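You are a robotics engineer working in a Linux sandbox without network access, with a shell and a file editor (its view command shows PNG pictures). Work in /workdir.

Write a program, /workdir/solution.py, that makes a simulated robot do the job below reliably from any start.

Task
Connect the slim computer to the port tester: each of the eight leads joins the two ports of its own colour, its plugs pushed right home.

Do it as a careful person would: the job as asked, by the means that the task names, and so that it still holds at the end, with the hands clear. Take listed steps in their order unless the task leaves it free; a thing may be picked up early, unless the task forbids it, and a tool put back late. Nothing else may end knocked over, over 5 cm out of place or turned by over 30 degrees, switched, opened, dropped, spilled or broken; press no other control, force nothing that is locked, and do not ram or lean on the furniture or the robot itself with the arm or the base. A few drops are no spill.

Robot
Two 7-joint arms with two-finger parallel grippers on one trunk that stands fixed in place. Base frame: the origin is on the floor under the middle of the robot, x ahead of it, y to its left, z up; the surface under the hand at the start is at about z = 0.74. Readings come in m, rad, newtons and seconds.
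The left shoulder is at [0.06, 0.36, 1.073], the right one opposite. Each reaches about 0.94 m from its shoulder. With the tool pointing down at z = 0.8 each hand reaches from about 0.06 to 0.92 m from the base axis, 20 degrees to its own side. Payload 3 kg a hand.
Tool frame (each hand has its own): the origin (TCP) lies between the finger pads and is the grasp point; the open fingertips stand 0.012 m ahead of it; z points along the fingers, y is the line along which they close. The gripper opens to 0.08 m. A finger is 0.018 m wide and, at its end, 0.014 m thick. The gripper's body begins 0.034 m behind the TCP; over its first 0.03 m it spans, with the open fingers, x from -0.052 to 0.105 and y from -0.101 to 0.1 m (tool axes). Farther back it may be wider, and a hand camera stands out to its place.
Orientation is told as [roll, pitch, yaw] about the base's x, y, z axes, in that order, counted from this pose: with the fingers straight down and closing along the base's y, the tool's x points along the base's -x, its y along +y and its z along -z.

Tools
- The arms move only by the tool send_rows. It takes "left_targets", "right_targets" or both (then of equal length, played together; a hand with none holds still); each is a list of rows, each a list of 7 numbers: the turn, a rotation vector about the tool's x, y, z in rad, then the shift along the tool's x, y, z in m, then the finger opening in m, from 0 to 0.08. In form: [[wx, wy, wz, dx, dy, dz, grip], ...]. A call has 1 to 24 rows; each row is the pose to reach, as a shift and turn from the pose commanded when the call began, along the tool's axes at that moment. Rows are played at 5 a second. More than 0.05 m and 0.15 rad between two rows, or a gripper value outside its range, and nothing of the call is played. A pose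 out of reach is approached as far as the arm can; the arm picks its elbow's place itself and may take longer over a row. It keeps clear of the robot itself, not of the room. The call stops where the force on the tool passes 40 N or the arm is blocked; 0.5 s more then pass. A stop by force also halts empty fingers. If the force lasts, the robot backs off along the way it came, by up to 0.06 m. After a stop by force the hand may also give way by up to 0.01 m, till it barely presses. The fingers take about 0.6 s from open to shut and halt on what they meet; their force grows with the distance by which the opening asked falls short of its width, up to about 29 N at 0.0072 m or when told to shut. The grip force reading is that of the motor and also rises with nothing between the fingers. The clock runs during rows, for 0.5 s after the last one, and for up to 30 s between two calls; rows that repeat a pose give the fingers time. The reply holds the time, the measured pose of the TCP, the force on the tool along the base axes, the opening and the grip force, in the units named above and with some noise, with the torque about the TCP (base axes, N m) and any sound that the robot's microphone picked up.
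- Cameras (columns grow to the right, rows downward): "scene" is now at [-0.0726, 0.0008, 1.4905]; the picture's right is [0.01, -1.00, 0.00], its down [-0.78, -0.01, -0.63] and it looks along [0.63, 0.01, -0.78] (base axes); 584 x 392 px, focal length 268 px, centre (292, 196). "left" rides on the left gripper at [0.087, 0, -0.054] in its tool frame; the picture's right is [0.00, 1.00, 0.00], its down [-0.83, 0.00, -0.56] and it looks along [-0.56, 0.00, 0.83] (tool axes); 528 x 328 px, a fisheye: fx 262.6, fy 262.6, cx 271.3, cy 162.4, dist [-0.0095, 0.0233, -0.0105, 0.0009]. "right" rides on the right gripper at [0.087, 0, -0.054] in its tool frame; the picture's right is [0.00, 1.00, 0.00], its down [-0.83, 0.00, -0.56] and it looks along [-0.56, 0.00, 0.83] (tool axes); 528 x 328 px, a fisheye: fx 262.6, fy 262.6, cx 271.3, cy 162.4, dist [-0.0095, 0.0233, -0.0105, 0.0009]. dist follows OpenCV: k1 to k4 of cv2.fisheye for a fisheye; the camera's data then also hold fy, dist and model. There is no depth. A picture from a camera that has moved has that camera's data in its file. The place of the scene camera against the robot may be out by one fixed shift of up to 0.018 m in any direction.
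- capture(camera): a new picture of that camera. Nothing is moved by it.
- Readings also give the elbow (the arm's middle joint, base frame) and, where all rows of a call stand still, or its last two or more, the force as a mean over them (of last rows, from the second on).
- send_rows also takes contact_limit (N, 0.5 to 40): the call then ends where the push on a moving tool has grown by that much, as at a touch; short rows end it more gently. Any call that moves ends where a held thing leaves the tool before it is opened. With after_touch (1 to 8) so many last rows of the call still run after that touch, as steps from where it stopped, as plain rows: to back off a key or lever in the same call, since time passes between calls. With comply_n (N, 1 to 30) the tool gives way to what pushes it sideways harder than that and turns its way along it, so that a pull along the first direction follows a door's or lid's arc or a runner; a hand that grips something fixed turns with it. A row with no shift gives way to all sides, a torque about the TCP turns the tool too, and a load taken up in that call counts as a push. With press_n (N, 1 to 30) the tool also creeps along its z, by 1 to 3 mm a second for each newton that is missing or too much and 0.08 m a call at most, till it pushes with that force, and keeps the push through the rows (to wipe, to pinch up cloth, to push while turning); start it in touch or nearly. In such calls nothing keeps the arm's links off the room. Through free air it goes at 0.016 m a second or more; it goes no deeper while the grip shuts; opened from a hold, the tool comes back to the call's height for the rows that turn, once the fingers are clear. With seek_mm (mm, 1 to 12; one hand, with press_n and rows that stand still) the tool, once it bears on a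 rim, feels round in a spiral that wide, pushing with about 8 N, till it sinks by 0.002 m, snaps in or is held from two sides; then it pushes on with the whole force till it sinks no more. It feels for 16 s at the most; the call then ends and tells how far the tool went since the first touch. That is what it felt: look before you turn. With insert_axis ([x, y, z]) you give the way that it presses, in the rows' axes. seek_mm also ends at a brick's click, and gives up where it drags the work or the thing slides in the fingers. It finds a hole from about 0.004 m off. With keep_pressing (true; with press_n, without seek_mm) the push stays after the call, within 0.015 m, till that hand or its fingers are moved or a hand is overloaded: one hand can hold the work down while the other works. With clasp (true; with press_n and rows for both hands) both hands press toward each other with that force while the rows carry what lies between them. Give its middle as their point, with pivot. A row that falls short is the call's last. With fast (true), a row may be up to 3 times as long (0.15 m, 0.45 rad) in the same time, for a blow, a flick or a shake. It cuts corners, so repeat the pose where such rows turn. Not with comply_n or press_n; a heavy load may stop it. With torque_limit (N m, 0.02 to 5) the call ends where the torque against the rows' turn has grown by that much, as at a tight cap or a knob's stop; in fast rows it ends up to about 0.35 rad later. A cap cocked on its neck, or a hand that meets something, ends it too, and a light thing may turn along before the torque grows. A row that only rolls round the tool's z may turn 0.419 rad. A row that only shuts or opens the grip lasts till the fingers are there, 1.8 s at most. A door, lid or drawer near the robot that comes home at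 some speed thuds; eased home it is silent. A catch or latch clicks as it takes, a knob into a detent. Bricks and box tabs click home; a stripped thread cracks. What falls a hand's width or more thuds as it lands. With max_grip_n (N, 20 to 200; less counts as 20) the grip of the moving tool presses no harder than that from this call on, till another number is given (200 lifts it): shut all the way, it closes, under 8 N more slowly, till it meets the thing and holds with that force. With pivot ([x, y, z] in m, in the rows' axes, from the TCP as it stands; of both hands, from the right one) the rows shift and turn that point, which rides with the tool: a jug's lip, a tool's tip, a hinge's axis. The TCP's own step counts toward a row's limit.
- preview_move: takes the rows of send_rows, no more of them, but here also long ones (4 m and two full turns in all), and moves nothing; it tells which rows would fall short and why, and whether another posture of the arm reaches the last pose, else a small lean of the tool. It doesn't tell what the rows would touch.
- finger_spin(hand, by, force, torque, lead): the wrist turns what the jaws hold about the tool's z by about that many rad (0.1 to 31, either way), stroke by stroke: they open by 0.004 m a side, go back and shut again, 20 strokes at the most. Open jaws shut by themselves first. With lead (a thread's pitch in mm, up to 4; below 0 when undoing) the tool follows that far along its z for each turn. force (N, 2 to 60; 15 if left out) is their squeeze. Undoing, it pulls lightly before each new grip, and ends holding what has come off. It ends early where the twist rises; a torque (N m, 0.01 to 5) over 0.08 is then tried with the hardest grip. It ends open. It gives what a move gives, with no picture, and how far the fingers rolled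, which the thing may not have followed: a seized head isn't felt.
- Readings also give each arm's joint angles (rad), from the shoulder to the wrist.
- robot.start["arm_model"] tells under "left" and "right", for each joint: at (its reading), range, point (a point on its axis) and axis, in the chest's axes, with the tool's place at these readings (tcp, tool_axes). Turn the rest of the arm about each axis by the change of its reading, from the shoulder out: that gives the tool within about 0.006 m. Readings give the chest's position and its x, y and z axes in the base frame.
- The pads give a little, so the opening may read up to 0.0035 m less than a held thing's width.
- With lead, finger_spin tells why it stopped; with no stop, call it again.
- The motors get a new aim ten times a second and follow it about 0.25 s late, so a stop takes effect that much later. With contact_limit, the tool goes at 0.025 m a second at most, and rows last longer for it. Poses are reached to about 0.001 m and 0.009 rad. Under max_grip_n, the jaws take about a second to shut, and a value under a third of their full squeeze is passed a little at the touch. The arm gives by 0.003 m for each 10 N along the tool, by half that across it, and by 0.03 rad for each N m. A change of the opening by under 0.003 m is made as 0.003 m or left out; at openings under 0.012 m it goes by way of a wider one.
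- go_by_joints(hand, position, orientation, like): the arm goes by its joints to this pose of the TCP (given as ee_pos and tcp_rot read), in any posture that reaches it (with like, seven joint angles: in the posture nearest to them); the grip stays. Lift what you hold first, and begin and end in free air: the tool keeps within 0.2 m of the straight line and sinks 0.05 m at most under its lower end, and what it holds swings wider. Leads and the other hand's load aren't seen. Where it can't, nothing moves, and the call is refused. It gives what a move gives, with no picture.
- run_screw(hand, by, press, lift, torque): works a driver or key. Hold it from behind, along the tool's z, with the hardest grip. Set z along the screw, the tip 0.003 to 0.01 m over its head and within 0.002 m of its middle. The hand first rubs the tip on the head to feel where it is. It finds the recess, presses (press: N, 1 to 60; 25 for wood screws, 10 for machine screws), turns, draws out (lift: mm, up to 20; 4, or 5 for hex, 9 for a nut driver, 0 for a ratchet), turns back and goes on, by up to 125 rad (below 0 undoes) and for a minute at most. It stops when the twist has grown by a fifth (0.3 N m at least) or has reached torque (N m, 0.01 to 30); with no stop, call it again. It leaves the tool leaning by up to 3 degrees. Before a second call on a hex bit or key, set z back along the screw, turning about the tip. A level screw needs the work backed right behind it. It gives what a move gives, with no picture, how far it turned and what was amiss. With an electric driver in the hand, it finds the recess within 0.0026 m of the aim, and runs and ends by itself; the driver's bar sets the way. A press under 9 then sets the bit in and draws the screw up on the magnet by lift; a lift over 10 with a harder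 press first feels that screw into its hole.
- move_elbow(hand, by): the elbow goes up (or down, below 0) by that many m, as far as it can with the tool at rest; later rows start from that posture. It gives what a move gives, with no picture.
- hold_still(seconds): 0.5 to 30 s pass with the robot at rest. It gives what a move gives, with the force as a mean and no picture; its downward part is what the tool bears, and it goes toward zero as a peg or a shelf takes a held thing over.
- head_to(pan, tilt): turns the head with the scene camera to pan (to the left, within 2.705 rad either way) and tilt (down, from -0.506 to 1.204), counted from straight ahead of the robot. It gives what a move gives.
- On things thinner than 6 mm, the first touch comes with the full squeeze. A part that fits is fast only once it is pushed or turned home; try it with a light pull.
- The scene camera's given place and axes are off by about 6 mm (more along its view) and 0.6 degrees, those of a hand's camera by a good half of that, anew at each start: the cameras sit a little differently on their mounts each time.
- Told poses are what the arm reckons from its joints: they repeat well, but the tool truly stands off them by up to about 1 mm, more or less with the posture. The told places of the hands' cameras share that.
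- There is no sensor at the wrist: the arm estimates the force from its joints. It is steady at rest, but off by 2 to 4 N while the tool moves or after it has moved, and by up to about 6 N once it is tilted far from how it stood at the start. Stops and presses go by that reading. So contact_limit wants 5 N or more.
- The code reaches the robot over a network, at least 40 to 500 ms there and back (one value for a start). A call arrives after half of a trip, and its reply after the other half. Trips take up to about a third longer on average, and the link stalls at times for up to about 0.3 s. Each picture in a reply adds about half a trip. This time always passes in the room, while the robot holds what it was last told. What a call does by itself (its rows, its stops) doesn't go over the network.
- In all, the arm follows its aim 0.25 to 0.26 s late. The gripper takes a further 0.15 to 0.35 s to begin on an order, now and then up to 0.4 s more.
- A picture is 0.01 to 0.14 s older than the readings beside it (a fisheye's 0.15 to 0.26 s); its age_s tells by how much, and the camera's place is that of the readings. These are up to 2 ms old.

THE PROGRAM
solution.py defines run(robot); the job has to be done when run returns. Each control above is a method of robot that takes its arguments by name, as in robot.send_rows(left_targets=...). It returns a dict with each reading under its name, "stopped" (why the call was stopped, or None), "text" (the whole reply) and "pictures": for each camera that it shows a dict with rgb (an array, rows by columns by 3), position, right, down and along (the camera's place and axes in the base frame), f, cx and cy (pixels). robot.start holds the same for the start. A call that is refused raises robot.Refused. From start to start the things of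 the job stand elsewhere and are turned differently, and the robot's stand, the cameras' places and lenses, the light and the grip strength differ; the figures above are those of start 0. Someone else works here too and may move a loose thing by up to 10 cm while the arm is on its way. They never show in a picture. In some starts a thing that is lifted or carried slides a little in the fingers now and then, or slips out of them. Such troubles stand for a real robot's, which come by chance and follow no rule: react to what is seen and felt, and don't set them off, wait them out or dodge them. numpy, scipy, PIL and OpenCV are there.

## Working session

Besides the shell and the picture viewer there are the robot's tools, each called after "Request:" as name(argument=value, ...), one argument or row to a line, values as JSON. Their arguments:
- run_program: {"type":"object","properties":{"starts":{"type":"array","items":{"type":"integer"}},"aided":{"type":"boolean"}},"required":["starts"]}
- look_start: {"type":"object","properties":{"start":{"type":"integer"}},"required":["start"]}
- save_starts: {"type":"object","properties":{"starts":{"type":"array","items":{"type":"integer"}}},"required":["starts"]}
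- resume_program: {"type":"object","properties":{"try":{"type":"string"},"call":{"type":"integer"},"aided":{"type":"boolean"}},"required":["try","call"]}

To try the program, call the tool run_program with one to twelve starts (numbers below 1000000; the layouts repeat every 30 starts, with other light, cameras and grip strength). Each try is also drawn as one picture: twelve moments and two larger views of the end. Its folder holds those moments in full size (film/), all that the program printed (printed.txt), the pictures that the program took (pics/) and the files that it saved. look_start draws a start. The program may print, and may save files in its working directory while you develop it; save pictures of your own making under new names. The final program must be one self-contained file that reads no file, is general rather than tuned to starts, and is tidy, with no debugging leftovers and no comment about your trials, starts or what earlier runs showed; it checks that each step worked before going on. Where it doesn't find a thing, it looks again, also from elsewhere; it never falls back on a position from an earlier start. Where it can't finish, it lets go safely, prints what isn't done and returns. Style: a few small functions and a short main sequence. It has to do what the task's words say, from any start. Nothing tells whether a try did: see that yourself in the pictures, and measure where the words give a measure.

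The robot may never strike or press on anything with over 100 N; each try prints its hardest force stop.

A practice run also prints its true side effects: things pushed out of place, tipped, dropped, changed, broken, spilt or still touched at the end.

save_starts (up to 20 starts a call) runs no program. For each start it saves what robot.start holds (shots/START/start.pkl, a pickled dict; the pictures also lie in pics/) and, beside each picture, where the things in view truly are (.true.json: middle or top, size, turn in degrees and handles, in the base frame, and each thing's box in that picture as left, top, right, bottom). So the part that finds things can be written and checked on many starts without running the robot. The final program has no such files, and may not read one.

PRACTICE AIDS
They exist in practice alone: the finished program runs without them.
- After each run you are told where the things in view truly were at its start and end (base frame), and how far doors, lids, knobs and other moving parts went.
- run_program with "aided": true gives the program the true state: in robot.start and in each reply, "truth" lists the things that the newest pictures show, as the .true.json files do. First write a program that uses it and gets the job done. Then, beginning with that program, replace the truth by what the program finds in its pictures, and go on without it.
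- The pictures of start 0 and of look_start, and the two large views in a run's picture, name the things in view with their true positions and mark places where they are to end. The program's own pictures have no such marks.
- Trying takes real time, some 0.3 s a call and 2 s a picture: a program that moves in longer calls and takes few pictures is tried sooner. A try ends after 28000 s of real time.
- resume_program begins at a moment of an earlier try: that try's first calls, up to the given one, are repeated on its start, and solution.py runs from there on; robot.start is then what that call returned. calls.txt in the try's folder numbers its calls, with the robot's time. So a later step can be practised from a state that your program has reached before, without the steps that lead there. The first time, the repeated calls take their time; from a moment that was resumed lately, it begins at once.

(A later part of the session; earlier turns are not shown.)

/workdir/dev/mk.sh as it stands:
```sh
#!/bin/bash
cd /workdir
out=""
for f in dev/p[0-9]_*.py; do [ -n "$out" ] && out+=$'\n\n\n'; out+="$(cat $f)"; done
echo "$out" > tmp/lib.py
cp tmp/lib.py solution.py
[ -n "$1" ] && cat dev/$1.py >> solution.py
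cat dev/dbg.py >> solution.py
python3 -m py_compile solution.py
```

```bash
cd /workdir; cat dev/p7_handle.py dev/p8_main.py dev/dbg.py
```

```text
# ---------------------------------------------------------------- handling a plug

Held = namedtuple("Held", "colour frame width square")


def seize(hand, plug, way):
    """Come down on a plug and shut the fingers; tell whether they hold it."""
    kind, frame = KINDS[plug.colour], plug.frame
    hand.grip = way.width + 0.006
    hand.go(hand.above(0.09), raised(way.frame, 0.075))
    if not hand.reach(raised(way.frame, 0.016)):
        return False
    hand.go(way.frame, step=0.003, rest=1, contact_limit=9)
    miss = between(way.frame, hand.tool)
    note("down", np.round(miss * 1000, 1), hand.force, hand.joints)  # dbg
    if np.linalg.norm(miss[:3]) > 0.0025:
        hand.look()  # dbg
        spread(hand)
        hand.look()  # dbg
        return False
    if way.width == RELIEF_WIDTH:
        hand.set_grip(RELIEF_WIDTH + 0.003)
        hand.go(hand.aim @ pose(0.0035), step=0.002, rest=1)
        frame = frame @ pose(kind.body + FINGER_WIDE / 2 + 0.002 + local(frame, hand.tool[:3, 3])[0])
    hand.set_grip(0)
    frame = np.linalg.inv(hand.tool) @ frame
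    (x, _, z), (roll, pitch, _) = frame[:3, 3], angles(frame)
    square = -0.0018 < hand.width - way.width < 0.0008
    hand.held = Held(plug.colour, pose(x, 0, z, roll * (way.width == RELIEF_WIDTH and abs(roll) < 0.3), pitch), hand.width, square)
    note("took", hand.side, plug.colour, hand.width, np.array([x, z, roll, pitch]), hand.force)  # dbg
    if not square: hand.look()  # dbg
    return holds(hand)


def spread(hand):
    """Draw aside whatever the fingertips have come down on."""
    hand.go(raised(hand.tool, -0.002))
    hand.set_grip(hand.width + 0.04)


def holds(hand):
    return hand.held is not None and hand.width > 0.0045 and abs(hand.width - hand.held.width) < 0.0015


def carrying(hand, frame):
    """The hand's pose that puts the held plug at a frame."""
    return frame @ np.linalg.inv(hand.held.frame)


def let_go(hand):
    hand.set_grip(np.clip(hand.width + 0.006, 0.012, OPEN))
    hand.held = None
    hand.go(raised(hand.aim, 0.02), step=0.008)


def put_down(hand, spot):
    """Carry the held plug low over the table, first away from the boxes, and lay it down."""
    kind = KINDS[hand.held.colour]
    at = carrying(hand, pose(*spot[:2, 3], TABLE + (kind.height if hand.held.square else kind.width) / 2 + 0.0005, yaw=heading(spot)))
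    over = raised(at, 0.055)
    hand.go(pose(min(over[0, 3] - hand.aim[0, 3], 0), 0, over[2, 3] - hand.aim[2, 3]) @ hand.aim, over, raised(at, 0.015), step=0.02)
    hand.go(at, step=0.004, contact_limit=8)
    hand.lies[hand.held.colour] = spot
    note("put", hand.numbers(at), np.round(between(at, hand.tool) * 1000, 1), hand.width)  # dbg


def topple(hand, side):
    """Tip the plug that stands on its edge between the fingers onto its face, by a rising stroke from one side."""
    gap = (0.05 - hand.width) / 2
    hand.set_grip(0.05)
    start = pose(*hand.tool[:2, 3], TABLE + FINGER_TIP + 0.006, yaw=heading(hand.tool)) @ pose(y=side * (gap - 0.002))
    hand.go(start, start @ pose(0, side * 0.018, 0.012), step=0.003, rest=1)
    hand.look()  # dbg


def rake(hand, way):
    hand.grip = 0.006
    hand.go(hand.above(0.11), raised(way.frame, 0.1))
    if hand.reach(raised(way.frame, 0.02)):
        hand.go(way.frame, step=0.004, rest=1, contact_limit=12)
        note("rake down", np.round(between(way.frame, hand.tool) * 1000, 1), hand.force, round(apart(way.frame, way.end), 3))  # dbg
        hand.look()  # dbg
        hand.go(raised(way.end, max(hand.tool[2, 3] - way.end[2, 3] - 0.002, 0)), step=0.008, contact_limit=20)
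        hand.look()  # dbg
    hand.go(raised(hand.aim, 0.015), step=0.005)


def tug(hand, way):
    hand.grip = 0.018
    if hand.go(hand.above(0.11), raised(way.frame, 0.09), raised(way.frame, 0.02), step=0.03):
        hand.go(way.frame, step=0.003, rest=1, contact_limit=9)
        hand.set_grip(0)
        note("tug", hand.width, np.round(between(way.frame, hand.tool) * 1000, 1), hand.numbers(way.frame), hand.numbers(way.end))  # dbg
        hand.look()  # dbg
        if hand.width > 0.0015:
            hand.go(raised(hand.aim, 0.012), way.end, step=0.005, contact_limit=8)
        hand.look()  # dbg


def gather(hands):
    """Carry the held plugs together to where they wait in front of their boxes."""
    waits = {hand: carrying(hand, hand.middle() @ pose(-0.13, hand.out * 0.22, 0.09, yaw=hand.out * 0.6)) for hand in hands}
    return move({hand: [pose(*0.2 * (wait - hand.aim)[:2, 3]) @ hand.above(0.09), wait] for hand, wait in waits.items()}, step=0.025)


def push(hand, home):
    """Push the held plug straight in, step by step, and wiggle it if it jams; tell how far it is past home."""
    axis, idle, rim = hand.box[:3, 0], hand.force, 0.002 - KINDS[hand.held.colour].tip
    ahead, wiggles = (hand.aim - home)[:3, 3] @ axis, 0
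    for _ in range(18):
        force, depth = (idle - hand.force) @ axis, (hand.tool - home)[:3, 3] @ axis
        note("   push", np.round(ahead * 1000, 1), np.round((hand.tool - home)[:3, 3] @ hand.box[:3, :3] * 1000, 1), np.round(hand.force @ hand.box[:3, :3], 1), hand.width, wiggles)  # dbg
        if depth > 0.0035 or wiggles == 2 or force > (12 if "snap" in hand.heard else 11 if depth < rim else 30):
            break
        if force > 16.5:
            wiggles += 1
            hand.go(*(pose(*hand.box[:3, 1:3] @ (np.cos(t), 1.5 * np.sin(t)) * 0.0012) @ hand.aim for t in np.arange(9) * np.pi / 4), hand.aim)
        step = np.clip((20 - force) / 2800, 0, 0.002)
        ahead += step
        if not hand.go(raised(pose(*ahead * axis) @ home, SAG * max(force + 1400 * step, 0)), rest=1):
            break
    return depth


def plug_in(hand):
    """Put the held plug into its port and let go of it; tell whether it snapped home."""
    colour = hand.held.colour
    tip = KINDS[colour].tip
    hover = raised(carrying(hand, hand.port(colour) @ pose(-0.025)), 0.065)
    if not (holds(hand) and hand.go(hover, step=0.03, rest=2) and holds(hand) and follow_box(hand, hand.look())):
        return False
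    hand.heard = ""
    hand.go(carrying(hand, hand.port(colour) @ pose(-tip - 0.008)), step=0.015)
    for offset in ((0, 0), (0, 0.0015), (0, -0.0015), (0.0015, 0), (-0.0015, 0)):
        port = hand.port(colour) @ pose(0, *offset)
        if not hand.reach(carrying(hand, port @ pose(-tip - 0.002))) or not holds(hand):
            break
        depth = push(hand, carrying(hand, port))
        hand.go(hand.tool, rest=1)
        note("pushed", hand.side, colour, offset, round(depth * 1000, 1), hand.heard)  # dbg
        if "snap" in hand.heard:
            hand.set_grip(max(hand.width + 0.0031, 0.016 if hand.width < 0.007 else 0.012))
            hand.held = None
            hand.home.add(colour)
            hand.go(raised(hand.aim, 0.024), step=0.004)
            note("   off", hand.force)  # dbg
            return True
        hand.look()  # dbg
        if depth > 0:
            break
    hand.go(carrying(hand, hand.port(colour) @ pose(-tip - 0.012)), step=0.005)
    return False
# ---------------------------------------------------------------- the job

End = namedtuple("End", "hand plug way")


def loose_plugs(hands, plan, plugs, colour):
    """Each hand's loose plug of a lead. One that isn't seen is taken to be where its cable goes out of sight."""
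    free = [hand for hand in hands if colour not in hand.home]
    seen = sorted([plug for plug in plugs if plug.colour == colour][:len(free)], key=lambda plug: -plug.frame[1, 3])
    if len(seen) < len(free) and seen and local(hands[0].middle(), seen[0].frame[:3, 3])[1] < 0:
        free.reverse()
    found = dict(zip(free, seen))
    for hand in free:
        if hand not in found:
            points, along = trace(plan, colour, hand.other.lead_end(colour))
            found[hand] = Plug(colour, pose(*points[along.argmax()], yaw=heading(hand.box) + hand.out * np.pi / 2) @ pose(0.04), 0)
        hand.lies[colour] = found[hand].frame
    return found


def loose_ends(hands, plan, plugs):
    """The loose plugs that a hand can get at, each with the best way."""
    for colour in COLOURS:
        found = loose_plugs(hands, plan, plugs, colour)
        cramped = len(found) == 2 and apart(*(plug.frame for plug in found.values())) < 0.42
        for hand, plug in found.items():
            ways = [*grasps(hand, plan, plug), *rakes(hand, plan, plug)] if plug.score else []
            way = cheapest(hand, plug, [*ways, *tugs(hand, plan, plug)], cramped)
            note("  end", colour, hand.side, round(plug.score, 2), np.round([*local(hand.middle(), plug.frame[:3, 3])[:2], heading(plug.frame)], 3), *((way.deed, round(way.cost, 2)) if way else ["NO WAY"]))  # dbg
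            if way:
                yield End(hand, plug, way)


def job_cost(job, ends):
    """Easy jobs, those near the boxes and the outermost come early, but no lead that would hang over a near plug."""
    middle = job[0].hand.middle()
    ahead, aside, _ = local(middle, [end.plug.frame[:3, 3] for end in job]).T
    cost = max(end.way.cost + 4 * max(1.1 - end.plug.score, 0) for end in job) - 5 * beside_box(job[0].hand, job[0].plug)
    cost -= 4 * abs(aside).mean() + 3 * ahead.max() + 1.2 * (ahead.max() > -0.145)
    colour = job[0].plug.colour
    covered = [end.way.deed for end in ends if end.plug.colour != colour and local(middle, end.plug.frame[:3, 3])[0] > -0.145
               and end.hand.out * local(end.hand.port(colour), end.plug.frame[:3, 3])[1] < 0.07 and colour not in end.hand.home]
    return cost + (job[0].way.deed == "insert") * max((0.7 if deed == "insert" else 3 for deed in covered), default=0)


def next_job(hands, plan, plugs):
    """The ends to take next: all the loose ends of one lead, or one end that has to be freed first."""
    ends = list(loose_ends(hands, plan, plugs))
    jobs = [[end] for end in ends if end.way.deed != "insert"]
    for colour in COLOURS:
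        ready = [end for end in ends if end.plug.colour == colour and end.way.deed == "insert"]
        if ready and len(ready) == sum(colour not in hand.home for hand in hands):
            jobs.append(sorted(ready, key=lambda end: -end.way.cost))
    return min(jobs, key=lambda job: job_cost(job, ends), default=None)


def take_up(end, plan):
    """Look closely at a plug and lift it, or draw it into the open; tell whether it is held fit to be inserted."""
    hand, plug, way = end
    note("JOB", hand.side, plug.colour, way.deed, round(way.cost, 2))  # dbg
    if way.deed != "tug":
        plug, near = examine(hand, plug)
        way = plug and cheapest(hand, plug, [*grasps(hand, near, plug), *rakes(hand, plan, plug)], way.deed != "insert")
        note("WAY", way and (way.deed, round(way.cost, 2), way.width, np.round(between(level(plug.frame), way.frame)[[0, 2, 4]], 4)))  # dbg
    hand.tries.update((end.plug.colour, deed) for deed in ([way.deed] if way else ["insert", "move", "rake"]))
    if way and way.deed in ("rake", "tug"):
        (rake if way.deed == "rake" else tug)(hand, way)
    elif way and seize(hand, plug, way):
        return hand.go(raised(hand.aim, 0.03), step=0.008) and holds(hand) and way.deed == "insert" and hand.held.square
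    return False


def lay_aside(hand, plan):
    """Empty a hand; a flat plug that it holds on edge is turned onto its face."""
    if holds(hand):
        colour = hand.held.colour
        put_down(hand, free_spot(hand, plan, colour))
        if not hand.held.square and not KINDS[colour].round and hand.width > RELIEF_WIDTH + 0.002:
            hand.tries[colour, "topple"] += 1
            topple(hand, (-1) ** hand.tries[colour, "topple"])
    let_go(hand)
    park(hand)


def do_job(job, plan):
    hands = [end.hand for end in job]
    park(hands[0].other)
    if all(take_up(end, plan) for end in job) and gather(hands):
        while hands and plug_in(hands[0]):
            park(hands.pop(0))
    for hand in hands:
        lay_aside(hand, plan)


def find_boxes(hands):
    park(*hands)
    for hand in hands:
        looks = [pose(x, hand.out * y, TABLE + 0.26) for x, y in ((0.55, 0.16), (0.62, 0.1), (0.48, 0.22), (0.66, 0.2))]
        found = any(study_box(hand, look) for look in looks)
        park(hand)
        if not found:
            return False
    return True


def run(robot):
    hands = left, right = Hand(robot, "left"), Hand(robot, "right")
    left.other, right.other = right, left
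    if not resumed(hands) and not find_boxes(hands):
        return
    for _ in range(LIMIT):
        plan, plugs = survey(hands)
        job = next_job(hands, plan, plugs)
        if job is None:
            break
        do_job(job, plan)
        checkpoint(hands)  # dbg
    park(*hands)
    for hand in hands:
        missing = [colour for colour in COLOURS if colour not in hand.home]
        if missing:
            print(f"Not plugged in on the {hand.side}:", ", ".join(missing))


# ---- development wrapper
import pickle as _pk, time as _tm, traceback as _tb
np.set_printoptions(precision=4, suppress=True, linewidth=170)
_LOG = open("log.txt", "w")
_PICS = {}
_STATE = {"calls": 0, "t": 0.0, "last": {}}
_print = print
def note(*a):
    _print(f"[{_STATE['calls']} t={_STATE['t']:.0f} p{len(_PICS)}]", *a, file=_LOG, flush=True)
class _Spy:
    def __init__(s, r): s._r = r; s.start = r.start; s.Refused = r.Refused; _STATE["last"] = r.start
    def __getattr__(s, name):
        f = getattr(s._r, name)
        def call(**kw):
            rep = f(**kw); _STATE["calls"] += 1
            if name == "capture":
                c = kw["camera"]; p = dict(rep["pictures"][c]); l = _STATE["last"]
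                if c != "scene": p.update(tcp=l[c + "_ee_pos"], rot=l[c + "_tcp_rot"], w=l[c + "_width"])
                p["truth"] = rep.get("truth"); p["side"] = c
                _PICS[f"{len(_PICS)}"] = p
            elif "time" in rep and "left_ee_pos" in rep:
                _STATE["t"] = rep["time"]; _STATE["last"] = rep
                odd = [l for l in rep["text"].split("\n") if l and not l.startswith(("left_", "right_", "time", "chest", "head", "truth", "left j", "right j", "stops so"))]
                if odd: note("   reply:", " | ".join(odd)[:400])
            return rep
        return call
_run = run
def run(robot):
    try: _run(_Spy(robot))
    except Exception: _print(_tb.format_exc()[-1500:])
    finally: _pk.dump(_PICS, open("pics.pkl", "wb"))
print = note
def dump_plan(plan, plugs):
    im = np.uint8(np.clip(plan.rgb / plan.sum, 0, 255)).copy()
    tints = np.array([k.tint for k in KINDS.values()]); tints[0] = (0, 1.4, 1.4)
    im2 = np.uint8(np.clip(plan.like @ tints * 170, 0, 255))
    im = np.ascontiguousarray(im[::-1, ::-1]); im2 = np.ascontiguousarray(im2[::-1, ::-1])
    for p in plugs:
        kd = KINDS[p.colour]
        uv = np.array(im.shape[1::-1]) - 1 - plan.cells(place(p.frame, [(0, kd.width / 2, 0), (-kd.body, kd.width / 2, 0), (-kd.body, -kd.width / 2, 0), (0, -kd.width / 2, 0), (kd.tip, 0, 0)]))
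        cv2.polylines(im2, [np.int32(uv * 8)], True, (255, 255, 255), 1, cv2.LINE_AA, 3)
        cv2.putText(im2, f"{p.colour[:3]}{p.score:.2f}", tuple(np.int32(uv[0] + (-20, -12))), 0, .4, (255, 255, 255), 1)
    tag = "s" if plan.step > 0.0009 else "e"
    cv2.imwrite(f"{tag}{len(_PICS):03d}.jpg", np.hstack([im, im2])[..., ::-1], [1, 92])
def snap_scene(hand):
    if SCENES: hand.robot.capture(camera="scene")
def checkpoint(hands):
    note("CHECKPOINT", _STATE["calls"], [(h.mount.round(6).tolist(), h.numbers(h.box).round(6).tolist(), h.order, sorted(h.home)) for h in hands])
def resumed(hands):
    if not RESUME: return False
    for h, (m, b, o, home) in zip(hands, RESUME):
        h.mount, h.box, h.order, h.home = np.array(m), pose(*b), o, set(home)
    return True
```

```bash
cd /workdir; ls runs; ls runs/024_start96 | head -30; cat dev/jobs.py dev/plans.py dev/sheet.py
```

```text
002_start1
003_start0
004_start0
005_start0
006_start0
007_start0
008_start30
008_start31
008_start32
008_start33
008_start34
008_start35
008_start36
008_start37
008_start38
008_start39
008_start40
008_start41
009_start31
009_start33
009_start34
010_start31
010_start34
010_start38
011_start37
012_start67
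013_start68
014_start60
015_start60
016_start60
017_start60
017_start64
018_start60
018_start66
019_start66
020_start60
021_start60
022_start60
023_start60
024_start90
024_start96
calls.txt
e022.jpg
e024.jpg
e032.jpg
e034.jpg
e042.jpg
e049.jpg
e051.jpg
e059.jpg
e061.jpg
e071.jpg
e073.jpg
e085.jpg
e092.jpg
e100.jpg
e102.jpg
e114.jpg
e116.jpg
e124.jpg
e126.jpg
e134.jpg
e136.jpg
e145.jpg
e151.jpg
e157.jpg
e164.jpg
e172.jpg
e180.jpg
e188.jpg
e196.jpg
import sys,re
# one line per job
for run in sys.argv[1:]:
    print('==',run); cur=''
    for l in open(f'/workdir/runs/{run}/log.txt'):
        m=re.match(r'\[(\d+) t=\d+ p(\d+)\] (.*)',l)
        if not m: continue
        c,p,t=m.groups(); t=re.sub(r' +',' ',t).strip().replace('[ ','[').replace(' ]',']')
        if t.startswith('JOB'):
            if cur: print(cur)
            w=t.split(); cur=f'{c} p{p} {w[1][0].upper()}{w[2][:3]} {w[3]} {w[4]}:'
        elif t.startswith('fit'):
            w=t.split(); cur+=f' fit{w[2]}'
            e=[float(x) for x in re.findall(r'-?[\d.]+',t[t.rindex('['):])]
            if max(e)>2.2: cur+=f' up{e}'
        elif t.startswith('WAY'):
            m=re.match(r"WAY \('(\w+)', (?:np.float64\()?([-\d.]+)\)?, ([\d.]+), array\(\[(.*)\]",t)
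            if m:
                v=[float(x) for x in m[4].split(',')]; cur+=f' {m[1]}({m[2]} b{-v[0]*1000:.0f}'+(f' p{v[2]:.2f}' if abs(v[2])>.01 else '')+')'
            elif 'rake' in t: cur+=' rake'
            else: cur+=' NOWAY'
        elif t.startswith('down') or t.startswith('rake down'):
            z=float(re.findall(r'-?[\d.]+',t)[2]); cur+=f' dn{z}' if abs(z)>1 else ''
            if t.startswith('rake'): cur+=' len'+t.split()[-1]
        elif t.startswith('took'): cur+=f' w{float(t.split()[3])*1000:.1f}'
        elif t.startswith('pushed'):
            w=t.replace(', ',',').split(); cur+=f' {"OK" if "snap" in t else "x"}{w[4]}'
        elif t.startswith('push '):
            if t.endswith(' 1') and not cur.endswith('~'): cur+=' ~'
        elif t.startswith('put'): cur+=' put'
        elif t.startswith('reply'):
            if 'heard: snap' not in t or '|' in t: cur+=' <'+re.sub(r'the commanded pose.*','',t[7:]).replace('heard: ','')[:70]+'>'
        elif t.startswith('box'):
            v=[float(x) for x in re.findall(r'-?[\d.]+',t[t.index('['):t.index(']')])]
            if max(map(abs,v[:3]))>1.5 or abs(v[5])>15 or int(t.split()[2])<90: cur+=f' BOX{t.split()[1][0]}{t.split()[2]}{[v[0],v[1],v[2],v[5]]}'
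        elif t.startswith('end') :
            if 'NO WAY' in t: cur+=' noway:'+t.split()[2][0].upper()+t.split()[1][:3]
        elif t.startswith(('CHECK','joints')): pass
        elif t.startswith('off'):
            v=[abs(float(x)) for x in re.findall(r'-?[\d.]+',t)]; cur+=' '+t if max(v)>4 else ''
        else:
            if cur: print(cur); cur=''
            print('  ',c,t[:150])
    if cur: print(cur)
import sys,cv2,numpy as np,glob
d=f'runs/{sys.argv[1]}'; kind=sys.argv[2]; f=float(sys.argv[3]); n=int(sys.argv[4]); keys=sys.argv[5:]
half = kind.endswith('h'); kind=kind[0]
fs=[f'{d}/{kind}{int(k):03d}.jpg' for k in keys] or sorted(glob.glob(f'{d}/{kind}[0-9]*.jpg'))
ims=[]
for p in fs:
    im=cv2.imread(p)
    if half: im=im[:,:im.shape[1]//2]
    im=cv2.resize(im,None,fx=f,fy=f,interpolation=cv2.INTER_AREA if f<1 else cv2.INTER_CUBIC); cv2.putText(im,p.split('/')[-1][:-4],(5,20),0,.6,(0,255,255),2); ims.append(im)
h=max(i.shape[0] for i in ims); w=max(i.shape[1] for i in ims)
ims=[cv2.copyMakeBorder(i,0,h-i.shape[0],0,w-i.shape[1],0) for i in ims]
while len(ims)%n: ims.append(ims[0]*0)
cv2.imwrite('tmp/a.png',np.vstack([np.hstack(ims[i:i+n]) for i in range(0,len(ims),n)]))
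import sys,pickle,cv2,numpy as np
P=pickle.load(open(f'runs/{sys.argv[1]}/pics.pkl','rb'))
f=float(sys.argv[2]); n=int(sys.argv[3]); keys=sys.argv[4:] or list(P)
ims=[]
for k in keys:
    im=P[k]['rgb']
    im=im[::-1,::-1] if P[k].get('model') else im[40:368,28:556]
    im=cv2.resize(im,None,fx=f,fy=f,interpolation=cv2.INTER_CUBIC); cv2.putText(im,k,(30,25),0,0.7,(255,255,0),2); ims.append(im)
while len(ims)%n: ims.append(ims[0]*0)
cv2.imwrite('tmp/a.png',np.vstack([np.hstack(ims[i:i+n]) for i in range(0,len(ims),n)])[...,::-1])
```

View /workdir/start0/pics/000_scene.png

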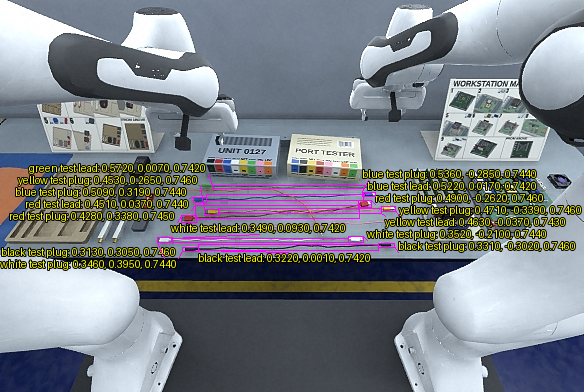

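```bash
cd /workdir; python3 dev/jobs.py 024_start90 024_start96; grep -c . runs/024_start96/calls.txt; tail -2 runs/024_start96/calls.txt; python3 dev/plans.py 024_start96 sh 0.5 4
```

```text
== 024_start90
   20 left 5.5 blaredbluwhiyelgrepinora [0. 3.3 5.3 5.2 3. 0.8] [0.6147 0.1827 0.7815 -0.0004 0.001 -0.0579] 0.15 [1.0, 0.8, 0.9, 0.8, 1.0, 0.8, 0.8]
   39 right 5.3 blublayelredpinwhioragre [-2.2 2.1 1.8 4.3 10. -7.2] [0.6084 -0.1236 0.7822 -0.0009 -0.0013 -0.1066] 0.17 [0.9, 0.8, 0.9, 0.9, 0.9, 0.9, 0.8
47 p20 Rblu insert 0.22: fit0.89 insert(0.2 b23 p0.34) w15.1
57 p22 Lblu insert 0.0: fit0.88 insert(0.0 b23) w15.1 OK0.4 x-9.5 x-9.5 x-8.6 x-7.4 ~ x0.8 <stopped in row 2 (left hand): the force on the tool changed by as much> put
145 p35 Lyel insert 1.0: fit0.86 insert(1.0 b20) w14.3
155 p37 Ryel insert 0.0: fit0.86 insert(0.0 b20) w14.3 OK-0.4 OK0.7
210 p45 Rred move 1.2: fit0.91 move(1.2 b23) w19.1 put
232 p51 Lpin insert 0.0: fit0.81 insert(0.0 b21) w8.6
241 p53 Rpin insert 0.0: fit0.79 insert(0.0 b21) w8.6 OK0.6 off [1.4 -1.1 -4.5] OK1.4
298 p61 Rgre rake 0.8: fit0.82 rake len0.107
320 p69 Lora insert 0.0: fit0.82 insert(0.05 b21) w8.4
329 p71 Rora insert 0.0: fit0.83 up[0.9, 2.7] insert(0.21 b28) w8.6 OK0.4 OK0.8
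388 p79 Lgre move 1.58: fit0.81 move(1.58 b-2 p0.34) w8.6 put
410 p85 Rred insert 0.21: fit0.91 insert(0.21 b39) w5.9
421 p87 Lred insert 0.0: fit0.9 insert(0.0 b23) w19.3 OK2.5 OK-0.4
473 p95 Rgre rake 1.6: fit0.82 rake len0.092
496 p103 Rgre move 1.45: fit0.82 move(1.48 b-2 p0.17) w8.6 put
518 p109 Lgre insert 0.0: fit0.81 insert(0.0 b21) w8.6
528 p111 Rgre insert 0.0: fit0.82 insert(0.0 b21) w8.6 OK0.1 OK1.7
585 p119 Lbla insert 0.21: fit0.86 insert(0.21 b41) w6.1
597 p121 Rbla insert 0.0: fit0.87 insert(0.0 b25) w10.9 OK2.1 OK0.8
651 p129 Lwhi insert 0.21: fit0.82 insert(0.21 b39) w5.7
663 p131 Rwhi insert 0.0: fit0.87 insert(0.0 b23) w15.1 x-7.2 OK1.7 off [1.2 -2. -5.] OK0.8
722 p140 Lblu insert 1.01: fit0.85 move(1.36 b30) w8.4 put
747 p148 Lblu insert 1.01: fit0.88 move(2.0 b23) w8.4 put
773 p156 Lblu insert 1.01: fit0.84 move(2.8 b23) w8.4 <stopped in row 4 (left hand): the force on the tool changed by as much> put
798 p164 Lblu insert 1.01: fit0.86 move(3.6 b23) w8.4 <stopped in row 4 (left hand): the force on the tool changed by as much> put
824 p172 Lblu insert 1.01: fit0.87 insert(3.51 b39) dn2.1 w5.5 x-10.3 x-9.1 x-8.4 x-8.8 x-8.5 <stopped in row 4 (left hand): the force on the tool changed by as much> put
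888 p184 Lblu insert 1.81: fit0.88 insert(4.31 b39) dn1.9 w5.7 x-9.9 x-10.2 x-9.9 x-9.9 x-10.1 <stopped in row 4 (left hand): the force on the tool changed by as much> put
948 p196 Lblu insert 2.61: fit0.88 move(4.4 b23) w8.4 <stopped in row 4 (left hand): the force on the tool changed by as much> put
   967 Not plugged in on the left: blue
== 024_start96
   20 left 4.8 blaredbluwhiyelgrepinora [-3. 0.6 -1.1 -2.5 7.3 0.8] [0.7009 0.1143 0.7819 0.0031 -0.0016 0.1455] 0.16 [1.0, 0.8, 0.9, 0.9, 1.0, 0.8, 0.8]
   39 right 5.1 blublayelredpinwhioragre [4.9 6.2 -2.8 2.5 -1.8 2.9] [0.7105 -0.1815 0.7819 0.0039 0.0011 0.0504] 0.12 [1.0, 0.7, 0.9, 0.9, 1.0, 0.9, 0.8]
47 p20 Lyel insert 0.0: fit0.87 insert(0.0 b20) w14.1
57 p22 Ryel insert 0.0: fit0.88 insert(0.0 b20) w14.2 OK-0.5 OK-0.3
114 p30 Lpin insert 0.51: fit0.79 insert(0.51 b37) dn1.2 w5.8
126 p32 Rpin insert 0.0: fit0.78 insert(0.06 b25) w8.5 OK-0.1 OK0.8
182 p40 Rgre move 2.68: fit0.82 move(2.68 b-2 p0.50) w0.0
201 p47 Lora insert 0.0: fit0.83 insert(0.0 b21) w8.6
211 p49 Rora insert 0.0: fit0.82 insert(0.0 b21) w8.5 OK1.1 OK0.4
268 p57 Rwhi insert 1.0: fit0.85 up[1.4, 2.4] insert(3.0 b23) w14.9
277 p59 Lwhi insert 0.21: fit0.85 insert(0.21 b39) w5.3 x-9.0 ~ OK0.1 ~ x-2.9 OK1.1
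353 p69 Rred insert 0.21: fit0.91 insert(0.51 b39) w5.8
364 p71 Lred insert 0.0: fit0.9 insert(0.0 b23) w19.0 x-7.5 x-7.6 x-7.8 x-9.4 x-10.0 <stopped in row 4 (right hand): the force on the tool changed by as muc> put <stopped in row 4 (left hand): the force on the tool changed by as much> put
432 p83 Rgre move 3.48: fit0.81 move(3.48 b-2 p0.50) w0.0
451 p90 Lblu rake 3.8: fit0.9 rake len0.067
473 p98 Lblu insert 1.21: fit0.87 insert(1.21 b39) w5.1
484 p100 Rblu insert 0.0: fit0.89 insert(0.0 b23) w15.0 BOXl85[-0.3, -0.0, -0.2, 0.9] ~ x-5.1 x-7.4 ~ x-4.9 x-7.5 x-7.4 put put
564 p112 Rred insert 1.01: fit0.9 up[0.9, 4.2] insert(1.01 b39) w5.1
575 p114 Lred insert 0.8: fit0.91 insert(0.8 b23) w19.0 OK-0.1 OK-0.2
628 p122 Lbla insert 0.21: fit0.84 insert(0.21 b41) w5.9
640 p124 Rbla insert 0.0: fit0.87 insert(0.0 b25) dn1.2 w10.6 OK1.2 OK0.5
692 p132 Lblu insert 1.01: fit0.88 up[-0.2, 3.0] insert(1.01 b39) dn1.1 w5.8
704 p134 Rblu insert 0.8: fit0.68 up[4.1, 3.3] insert(0.8 b23) w15.7 BOXl80[-0.8, 0.0, -0.1, -0.7] ~ OK1.2 x-7.6
757 p143 Rblu insert 5.11: fit0.88 up[1.1, 11.3] move(2.41 b36) w4.8 <stopped in row 4 (right hand): the force on the tool changed by as muc> put
782 p149 Rblu insert 1.6: fit0.88 up[0.1, 10.0] move(2.0 b22) w15.0 put
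805 p155 Rblu insert 1.6: fit0.89 up[-0.1, 8.3] insert(1.6 b22) w15.0 OK0.1
840 p162 Rgre rake 7.3: fit0.82 rake dn1.8 len0.102
862 p170 Rgre rake 8.1: fit0.82 rake dn1.8 len0.102
883 p178 Rgre rake 8.9: fit0.82 rake dn1.9 len0.097
904 p186 Rgre rake 9.7: fit0.83 rake dn1.8 len0.097
925 p194 Rgre rake 10.5: fit0.83 rake dn1.8 len0.097
   940 Not plugged in on the left: green
   940 Not plugged in on the right: green
940
939 1491.8 s send_rows
940 1492.9 s send_rows
```

View /workdir/tmp/a.png

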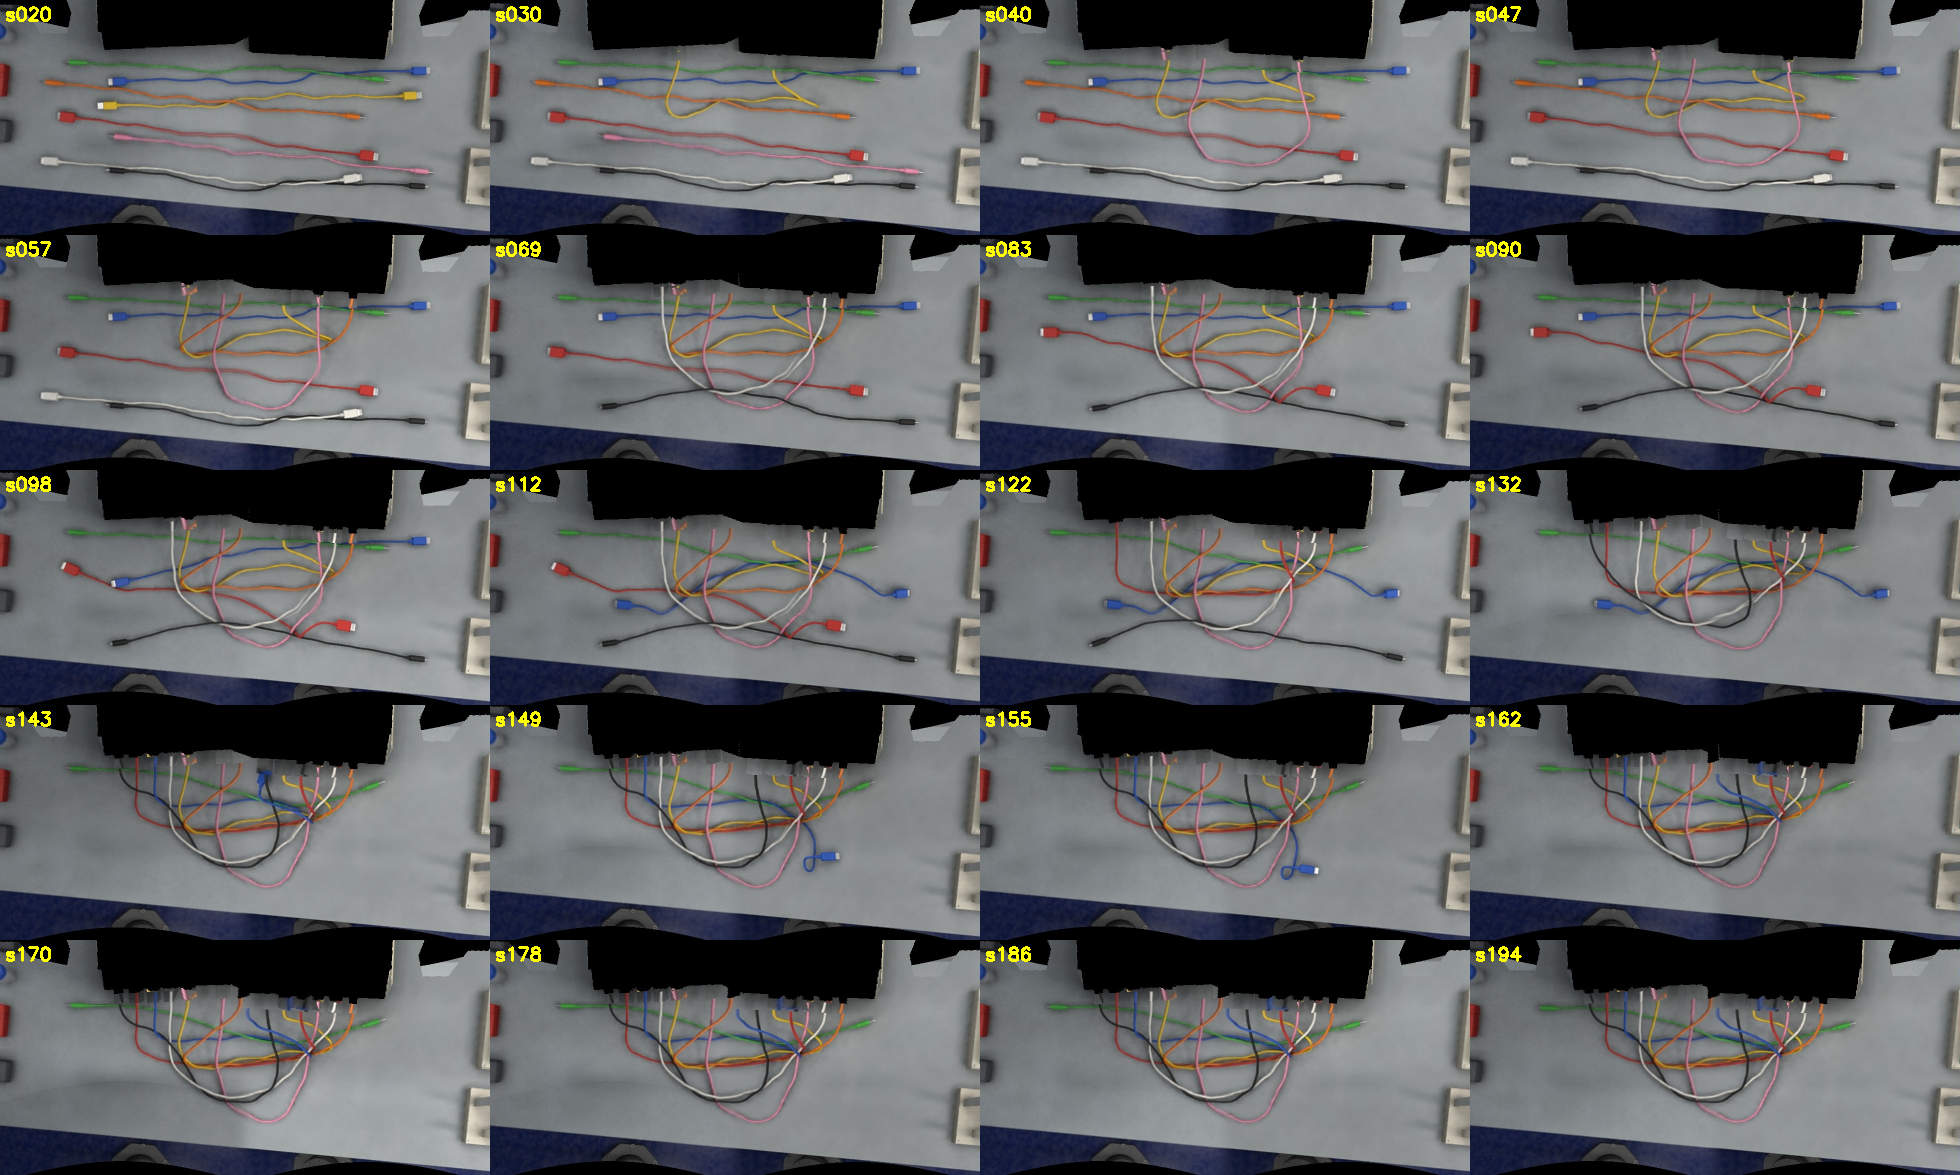

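```bash
cd /workdir; cat dev/hov.py dev/t_held.py dev/e3.py | head -150; grep -h -i -E "seek|felt|sank|gave" runs/011_start37/log.txt runs/012_start67/log.txt | cut -c1-260 | head -20; grep -l "left the tool" runs/*/log.txt
```

```text
import sys,pickle,cv2,numpy as np,re
exec(open('/workdir/tmp/lib.py').read())
def nums(s): return [float(x) for x in re.findall(r'-?\d+\.?\d*(?:e-?\d+)?',s)]
def hovers(run):
    """(pic key, view, side, colour, held frame, tool, width, results, first push trace)"""
    P=pickle.load(open(f'/workdir/runs/{run}/pics.pkl','rb')); L=open(f'/workdir/runs/{run}/log.txt').read().split('\n')
    cp=[l for l in L if 'CHECKPOINT' in l][0]; st=eval(cp[cp.index('[(['):]); mount={'left':np.array(st[0][0]),'right':np.array(st[1][0])}
    held={}; out=[]; last=None
    for i,l in enumerate(L):
        m=re.match(r'\[(\d+) t=\d+ p(\d+)\] (.*)',l)
        if not m: continue
        t=m[3].strip(); w=t.split()
        if w[0]=='took':
            x,z,r,p=nums(t[t.index('['):t.index(']')]); held[w[1]]=(w[2],float(w[3]),pose(x,0,z,r*(float(w[3])<.007 and abs(r)<.3),p))
        if w[0]=='box' and any(' push ' in k for k in L[i+1:i+3]) and w[1] in held:
            k=str(int(m[2])-1); pic=P[k]; c,wd,f=held[w[1]]
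            last=dict(run=run,key=k,view=View(pic,mount[w[1]]),side=w[1],colour=c,frame=f,tool=pose(*pic['tcp'],*pic['rot']),width=wd,res=[],push=[]); out.append(last)
        if w[0]=='push' and last and not last['res']: last['push'].append(nums(t))
        if w[0]=='pushed' and last: last['res'].append(('OK' if 'snap' in t else 'x')+t.replace(', ',',').split()[4])
    return out
def crop(h,frame=None,S=5):
    v=h['view']; kd=KINDS[h['colour']]; F=h['tool']@h['frame']
    c=v.project(place(F,(-.008,0,0.003)))
    M=np.float32([[-S,0,S*c[0]+130],[0,-S,S*c[1]+170]])
    im=cv2.warpAffine(np.uint8((v.rgb/255)**.75*255),M,(260,340),flags=cv2.INTER_CUBIC)
    for G,col in ((F,(255,255,255)),)+(((frame,(0,255,0)),) if frame is not None else ()):
        pts=[(0,-kd.width/2,kd.height/2),(0,kd.width/2,kd.height/2),(-kd.body,kd.width/2,kd.height/2),(-kd.body,-kd.width/2,kd.height/2),(-kd.body,kd.width/2,-kd.height/2),(-kd.body,-kd.width/2,-kd.height/2),(kd.tip,0,0)]
        for u in v.project(place(G,pts)):
            q=M@np.r_[u,1]; cv2.circle(im,tuple(np.int32(q*8)),14,col,-1,cv2.LINE_AA,3)
    cv2.putText(im,f"{h['key']} {h['side'][0]} {h['width']*1000:.1f}",(3,14),0,.5,(255,255,0),1); cv2.putText(im,' '.join(h['res'])[:28],(3,332),0,.5,(255,255,0),1)
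    return im
def sheet(ims,n):
    while len(ims)%n: ims.append(ims[0]*0)
    cv2.imwrite('/workdir/tmp/a.png',np.vstack([np.hstack(ims[i:i+n]) for i in range(0,len(ims),n)])[...,::-1])
if __name__=='__main__':
    H=[h for r in sys.argv[2:] for h in hovers(r) if h['colour'][:3] in sys.argv[1] or sys.argv[1]=='all']
    H.sort(key=lambda h:(h['colour'],h['width']<.007))
    sheet([crop(h) for h in H],7)
exec(open('/workdir/dev/hov.py').read().split("if __name__")[0])
np.set_printoptions(precision=2,suppress=True,linewidth=170)
def top_rims(kind):
    half, top, bevel = kind.width / 2, kind.height / 2, 0.0003 if kind.round else 0.0012
    X, Y = np.eye(3)[:2]
    def crown(y): return np.sqrt(half ** 2 - y ** 2) if kind.round else top
    rims = [((-bevel, y, crown(y)), X, Y) for y in np.linspace(-0.7, 0.7, 9) * (half - bevel)]
    rims += [((-kind.body, y, crown(y) - bevel), -X, Y) for y in np.linspace(-0.002, 0.002, 5)]
    rims += [((-x, side * half, 0 if kind.round else top - bevel), side * Y, X) for side in (1, -1) for x in (0.003, 0.005, 0.007, 0.009)]
    points, outward, along = np.array(rims).transpose(1, 0, 2)
    inside = np.array([(-kind.body * (0.65 if p[0] < -0.02 else 0.3), 0, top) for p in points])
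    return points, outward, along, inside[:, None] + grid([0], [-0.0015, 0, 0.0015], [0])
def rim_edges(view, box, reach, rims):
    points, outward, along, inside = rims
    pixels = view.project(place(box, points))
    along = view.project(place(box, points + 1e-3 * along)) - pixels
    normals = along[:, ::-1] * (1, -1) / np.linalg.norm(along, axis=1, keepdims=True)
    normals *= np.sign(((view.project(place(box, points + 1e-3 * outward)) - pixels) * normals).sum(1))[:, None]
    inside = np.median(view.colour_at(place(box, inside)), 1)
    steps = np.arange(-reach - 2, reach + 2.1, 0.25)
    profile = view.sample(pixels[:, None] + steps[:, None] * normals[:, None])
    unlike = np.linalg.norm(profile - inside[:, None], axis=2)
    rise = gaussian_filter1d(unlike, 2.5, order=1)
    leaves_patch = unlike[:, :-16] < 0.45 * unlike[:, 16:]
    peak = (rise[:, 8:-8] * leaves_patch * np.exp(-(steps[8:-8] / reach) ** 2)).argmax(1) + 8
    before, top, after = (rise[np.arange(len(peak)), peak + i] for i in (-1, 0, 1))
    offset = steps[peak] + 0.125 * (before - after) / np.minimum(before - 2 * top + after, -1e-6)
    good = view.shows(pixels) & (top > 1.2) & (top >= np.maximum(before, after)) & (abs(offset) < reach)
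    return points[good], (pixels + offset[:, None] * normals)[good], normals[good]
def fit_held(h):
    kind=KINDS[h['colour']]; rel=h['width']<.007; rims=top_rims(kind); v=h['view']
    spread=[1e-3,1e-3,4e-3,0.2 if rel and not kind.round else 1e-3,0.2,1e-3]
    F=h['tool']@h['frame']; x=np.zeros(6)
    for reach in (8,5,3,2):
        e=rim_edges(v,F@twist(x),reach,rims)
        x=solve(lambda x: edge_misfit(v,F@twist(x),e)/reach,spread,x)
    r=abs(edge_misfit(v,F@twist(x),e))<3
    return F@twist(x),x,e,r
if __name__=='__main__':
    H=[h for r in sys.argv[2:] for h in hovers(r) if h['colour'][:3] in sys.argv[1] or sys.argv[1]=='all']
    H.sort(key=lambda h:(h['colour'],h['width']<.007)); ims=[]
    for h in H:
        G,x,e,r=fit_held(h); kd=KINDS[h['colour']]
        tip=(place(twist(x),(kd.tip,0,0))-(kd.tip,0,0))*1000
        print(h['run'][-2:],h['key'].rjust(3),h['side'][0],h['colour'][:3],'rel' if h['width']<.007 else 'bod','tip',tip,'roll %.2f pitch %.2f'%(x[3],x[4]),'front',(r&(e[0][:,0]>-.002)).sum(),'rear',(r&(e[0][:,0]<-.02)).sum(),'n',r.sum(),' '.join(h['res']))
        im=crop(h,G,4); c=h['view'].project(place(h['tool']@h['frame'],(-.008,0,0.003)))
        for u,ok in zip(e[1],r): cv2.circle(im,tuple(np.int32((-4*(u-c)+(130,170))*8)),10,(255,255,0) if ok else (255,0,255),-1,cv2.LINE_AA,3)
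        ims.append(im)
    sheet(ims,8)


def start(robot):
    hands = [Hand(robot, side) for side in ("left", "right")]
    move({h: [pose(0.5, h.out * 0.36, TABLE + 0.28)] for h in hands})
    for h in hands:
        study_box(h)
        h.go(pose(0.5, h.out * 0.36, TABLE + 0.28))
    _pk.dump({h.side: (h.mount, h.box, h.order) for h in hands}, open("state.pkl", "wb"))
    return hands

def rel(h, tag):
    p = np.linalg.inv(h.port(h.held.colour)) @ h.tool @ h.held.frame
    print("  ", tag, np.round(p[:3, 3] * 1000, 1), "F", np.round(h.force, 1), "w", h.width)

def refit(h):
    home = h.port(h.held.colour) @ np.linalg.inv(h.held.frame)
    h.go(raised(home @ pose(-0.025), 0.065), rest=2)
    b, n = fit_box(h.look(), h.box, [3e-3, 3e-3, 1e-3, 2e-3, 2e-3, 0.02])
    print("refit", n, np.round(between(h.box, b) * 1000, 1))
    h.box = b

def attempt(h, off):
    kind = KINDS[h.held.colour]
    print("try", h.held.colour, off)
    tip = pose(kind.tip)
    home = h.port(h.held.colour) @ pose(0, off[0] / 1000, off[1] / 1000, np.radians(off[3]), np.radians(off[2])) @ np.linalg.inv(tip) @ np.linalg.inv(h.held.frame)
    h.go(home @ pose(-0.012), step=0.02); h.go(home @ pose(-0.003), step=0.005, rest=2); rel(h, "front")
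    r = h.go(h.aim, rest=2, press_n=28, seek_mm=4, insert_axis=[-1, 0, 0]); h.aim = h.tool; rel(h, "sought")
    h.picture()
    h.go(h.aim @ pose(-0.004), step=0.005, rest=1); rel(h, "pull")
    h.go(h.aim @ pose(-0.025), step=0.003)

def run(robot):
    hands = start(robot)
    for h, c, relief in ((hands[0], "white", True), (hands[0], "red", True), (hands[1], "yellow", False), (hands[1], "black", True)):
        plugs = survey(hands, hands)
        q = [p for p in plugs if p.colour == c and p.frame[1, 3] * h.out > 0][0]
        move({g: [pose(0.5, g.out * 0.4, TABLE + 0.25)] for g in hands})
        h.grip = 0.06
        h.go(pose(*q.frame[:2, 3], TABLE + 0.13, yaw=heading(q.frame)))
        f = settled(examine(h, hands, q))
        pick(h, f, relief, 0.0 if relief else 0.003); h.picture(); at = h.aim
        h.go(raised(h.aim, 0.02), step=0.01); h.go(raised(h.aim, 0.10), rest=2); h.picture()
        refit(h)
        for off in ((0, 0, 0, 0), (0, 2.5, 0, 0), (0, 0, 7, 0), (0, 0, 0, 8), (0, 0, -7, 0), (0, 0, 0, 0)):
            attempt(h, off)
        h.go(raised(h.aim, 0.08), raised(at, 0.1), raised(at, 0.003)); h.grip = 0.03; h.go(h.aim, rest=3); h.go(raised(at, 0.12)); h.grip = OPEN
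[74 t=95 p27] try pink (0, 0, 0) seek
[77 t=102 p27]    reply: the right tool went since the first touch: [0.01, 0.0, 0.0006] | heard: snap | stopped in row 3 (right hand): it sank and bears again, or is held from two sides; the commanded pose is now the measured one
[103 t=129 p31] try pink (0, -2.5, 0) seek
[106 t=136 p31]    reply: the right tool went since the first touch: [0.0102, 0.0, 0.0008] | heard: snap | stopped in row 3 (right hand): it sank and bears again, or is held from two sides; the commanded pose is now the measured one
[115 t=144 p33] try pink (2, 2, 0) seek
[118 t=153 p33]    reply: the right tool went since the first touch: [0.0144, -0.0024, -0.0018] | heard: snap | stopped in row 3 (right hand): it sank and bears again, or is held from two sides; the commanded pose is now the measured one
[60 t=90 p25]    reply: the left tool went since the first touch: [0.0128, 0.0007, -0.0206] | stopped in row 3 (left hand): it sank and bears again, or is held from two sides; the commanded pose is now the measured one
[182 t=418 p55]    reply: the right tool went since the first touch: [0.0106, 0.0002, 0.0006] | heard: snap | stopped in row 3 (right hand): it sank and bears again, or is held from two sides; the commanded pose is now the measured one
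[188 t=428 p56]    reply: the right tool went since the first touch: [0.0093, 0.0003, 0.0002] | heard: snap | stopped in row 3 (right hand): it sank and bears again, or is held from two sides; the commanded pose is now the measured one
[194 t=444 p57]    reply: the right tool went since the first touch: [0.0031, 0.0, -0.0001] | stopped in row 3 (right hand): it sank and bears again, or is held from two sides; the commanded pose is now the measured one
[200 t=459 p58]    reply: the right tool went since the first touch: [0.0004, 0.0005, 0.0016] | stopped in row 3 (right hand): it sank and bears again, or is held from two sides; the commanded pose is now the measured one
[206 t=470 p59]    reply: the right tool went since the first touch: [0.0142, 0.0001, 0.0046] | heard: snap | stopped in row 3 (right hand): it sank and bears again, or is held from two sides; the commanded pose is now the measured one
[212 t=480 p60]    reply: the right tool went since the first touch: [0.0101, 0.0002, 0.0005] | heard: snap | stopped in row 3 (right hand): it sank and bears again, or is held from two sides; the commanded pose is now the measured one
[249 t=558 p71]    reply: the right tool went since the first touch: [0.0051, 0.0023, -0.0077] | stopped in row 3 (right hand): it sank and bears again, or is held from two sides; the commanded pose is now the measured one
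runs/012_start67/log.txt
runs/013_start68/log.txt
runs/023_start60/log.txt
```

```bash
cd /workdir; dev/mk.sh e7; python3 dev/hov.py red,blu,whi,yel 024_start90 024_start96; grep -h "left the tool" runs/*/log.txt | cut -c1-200
```

```text
[66 t=98 p26]    reply: stopped in row 3 (left hand): the held thing left the tool; the commanded pose is now the measured one
[261 t=590 p73]    reply: the right tool went since the first touch: [0.0177, -0.0006, 0.0001] | stopped in row 3 (right hand): the held thing left the tool; the commanded pose is now the measured one
[109 t=165 p31]    reply: heard: thud | stopped in row 2 (left hand): the held thing left the tool; the commanded pose is now the measured one
[259 t=1014 p62]    reply: stopped in row 3 (right hand): the held thing left the tool; the commanded pose is now the measured one
```

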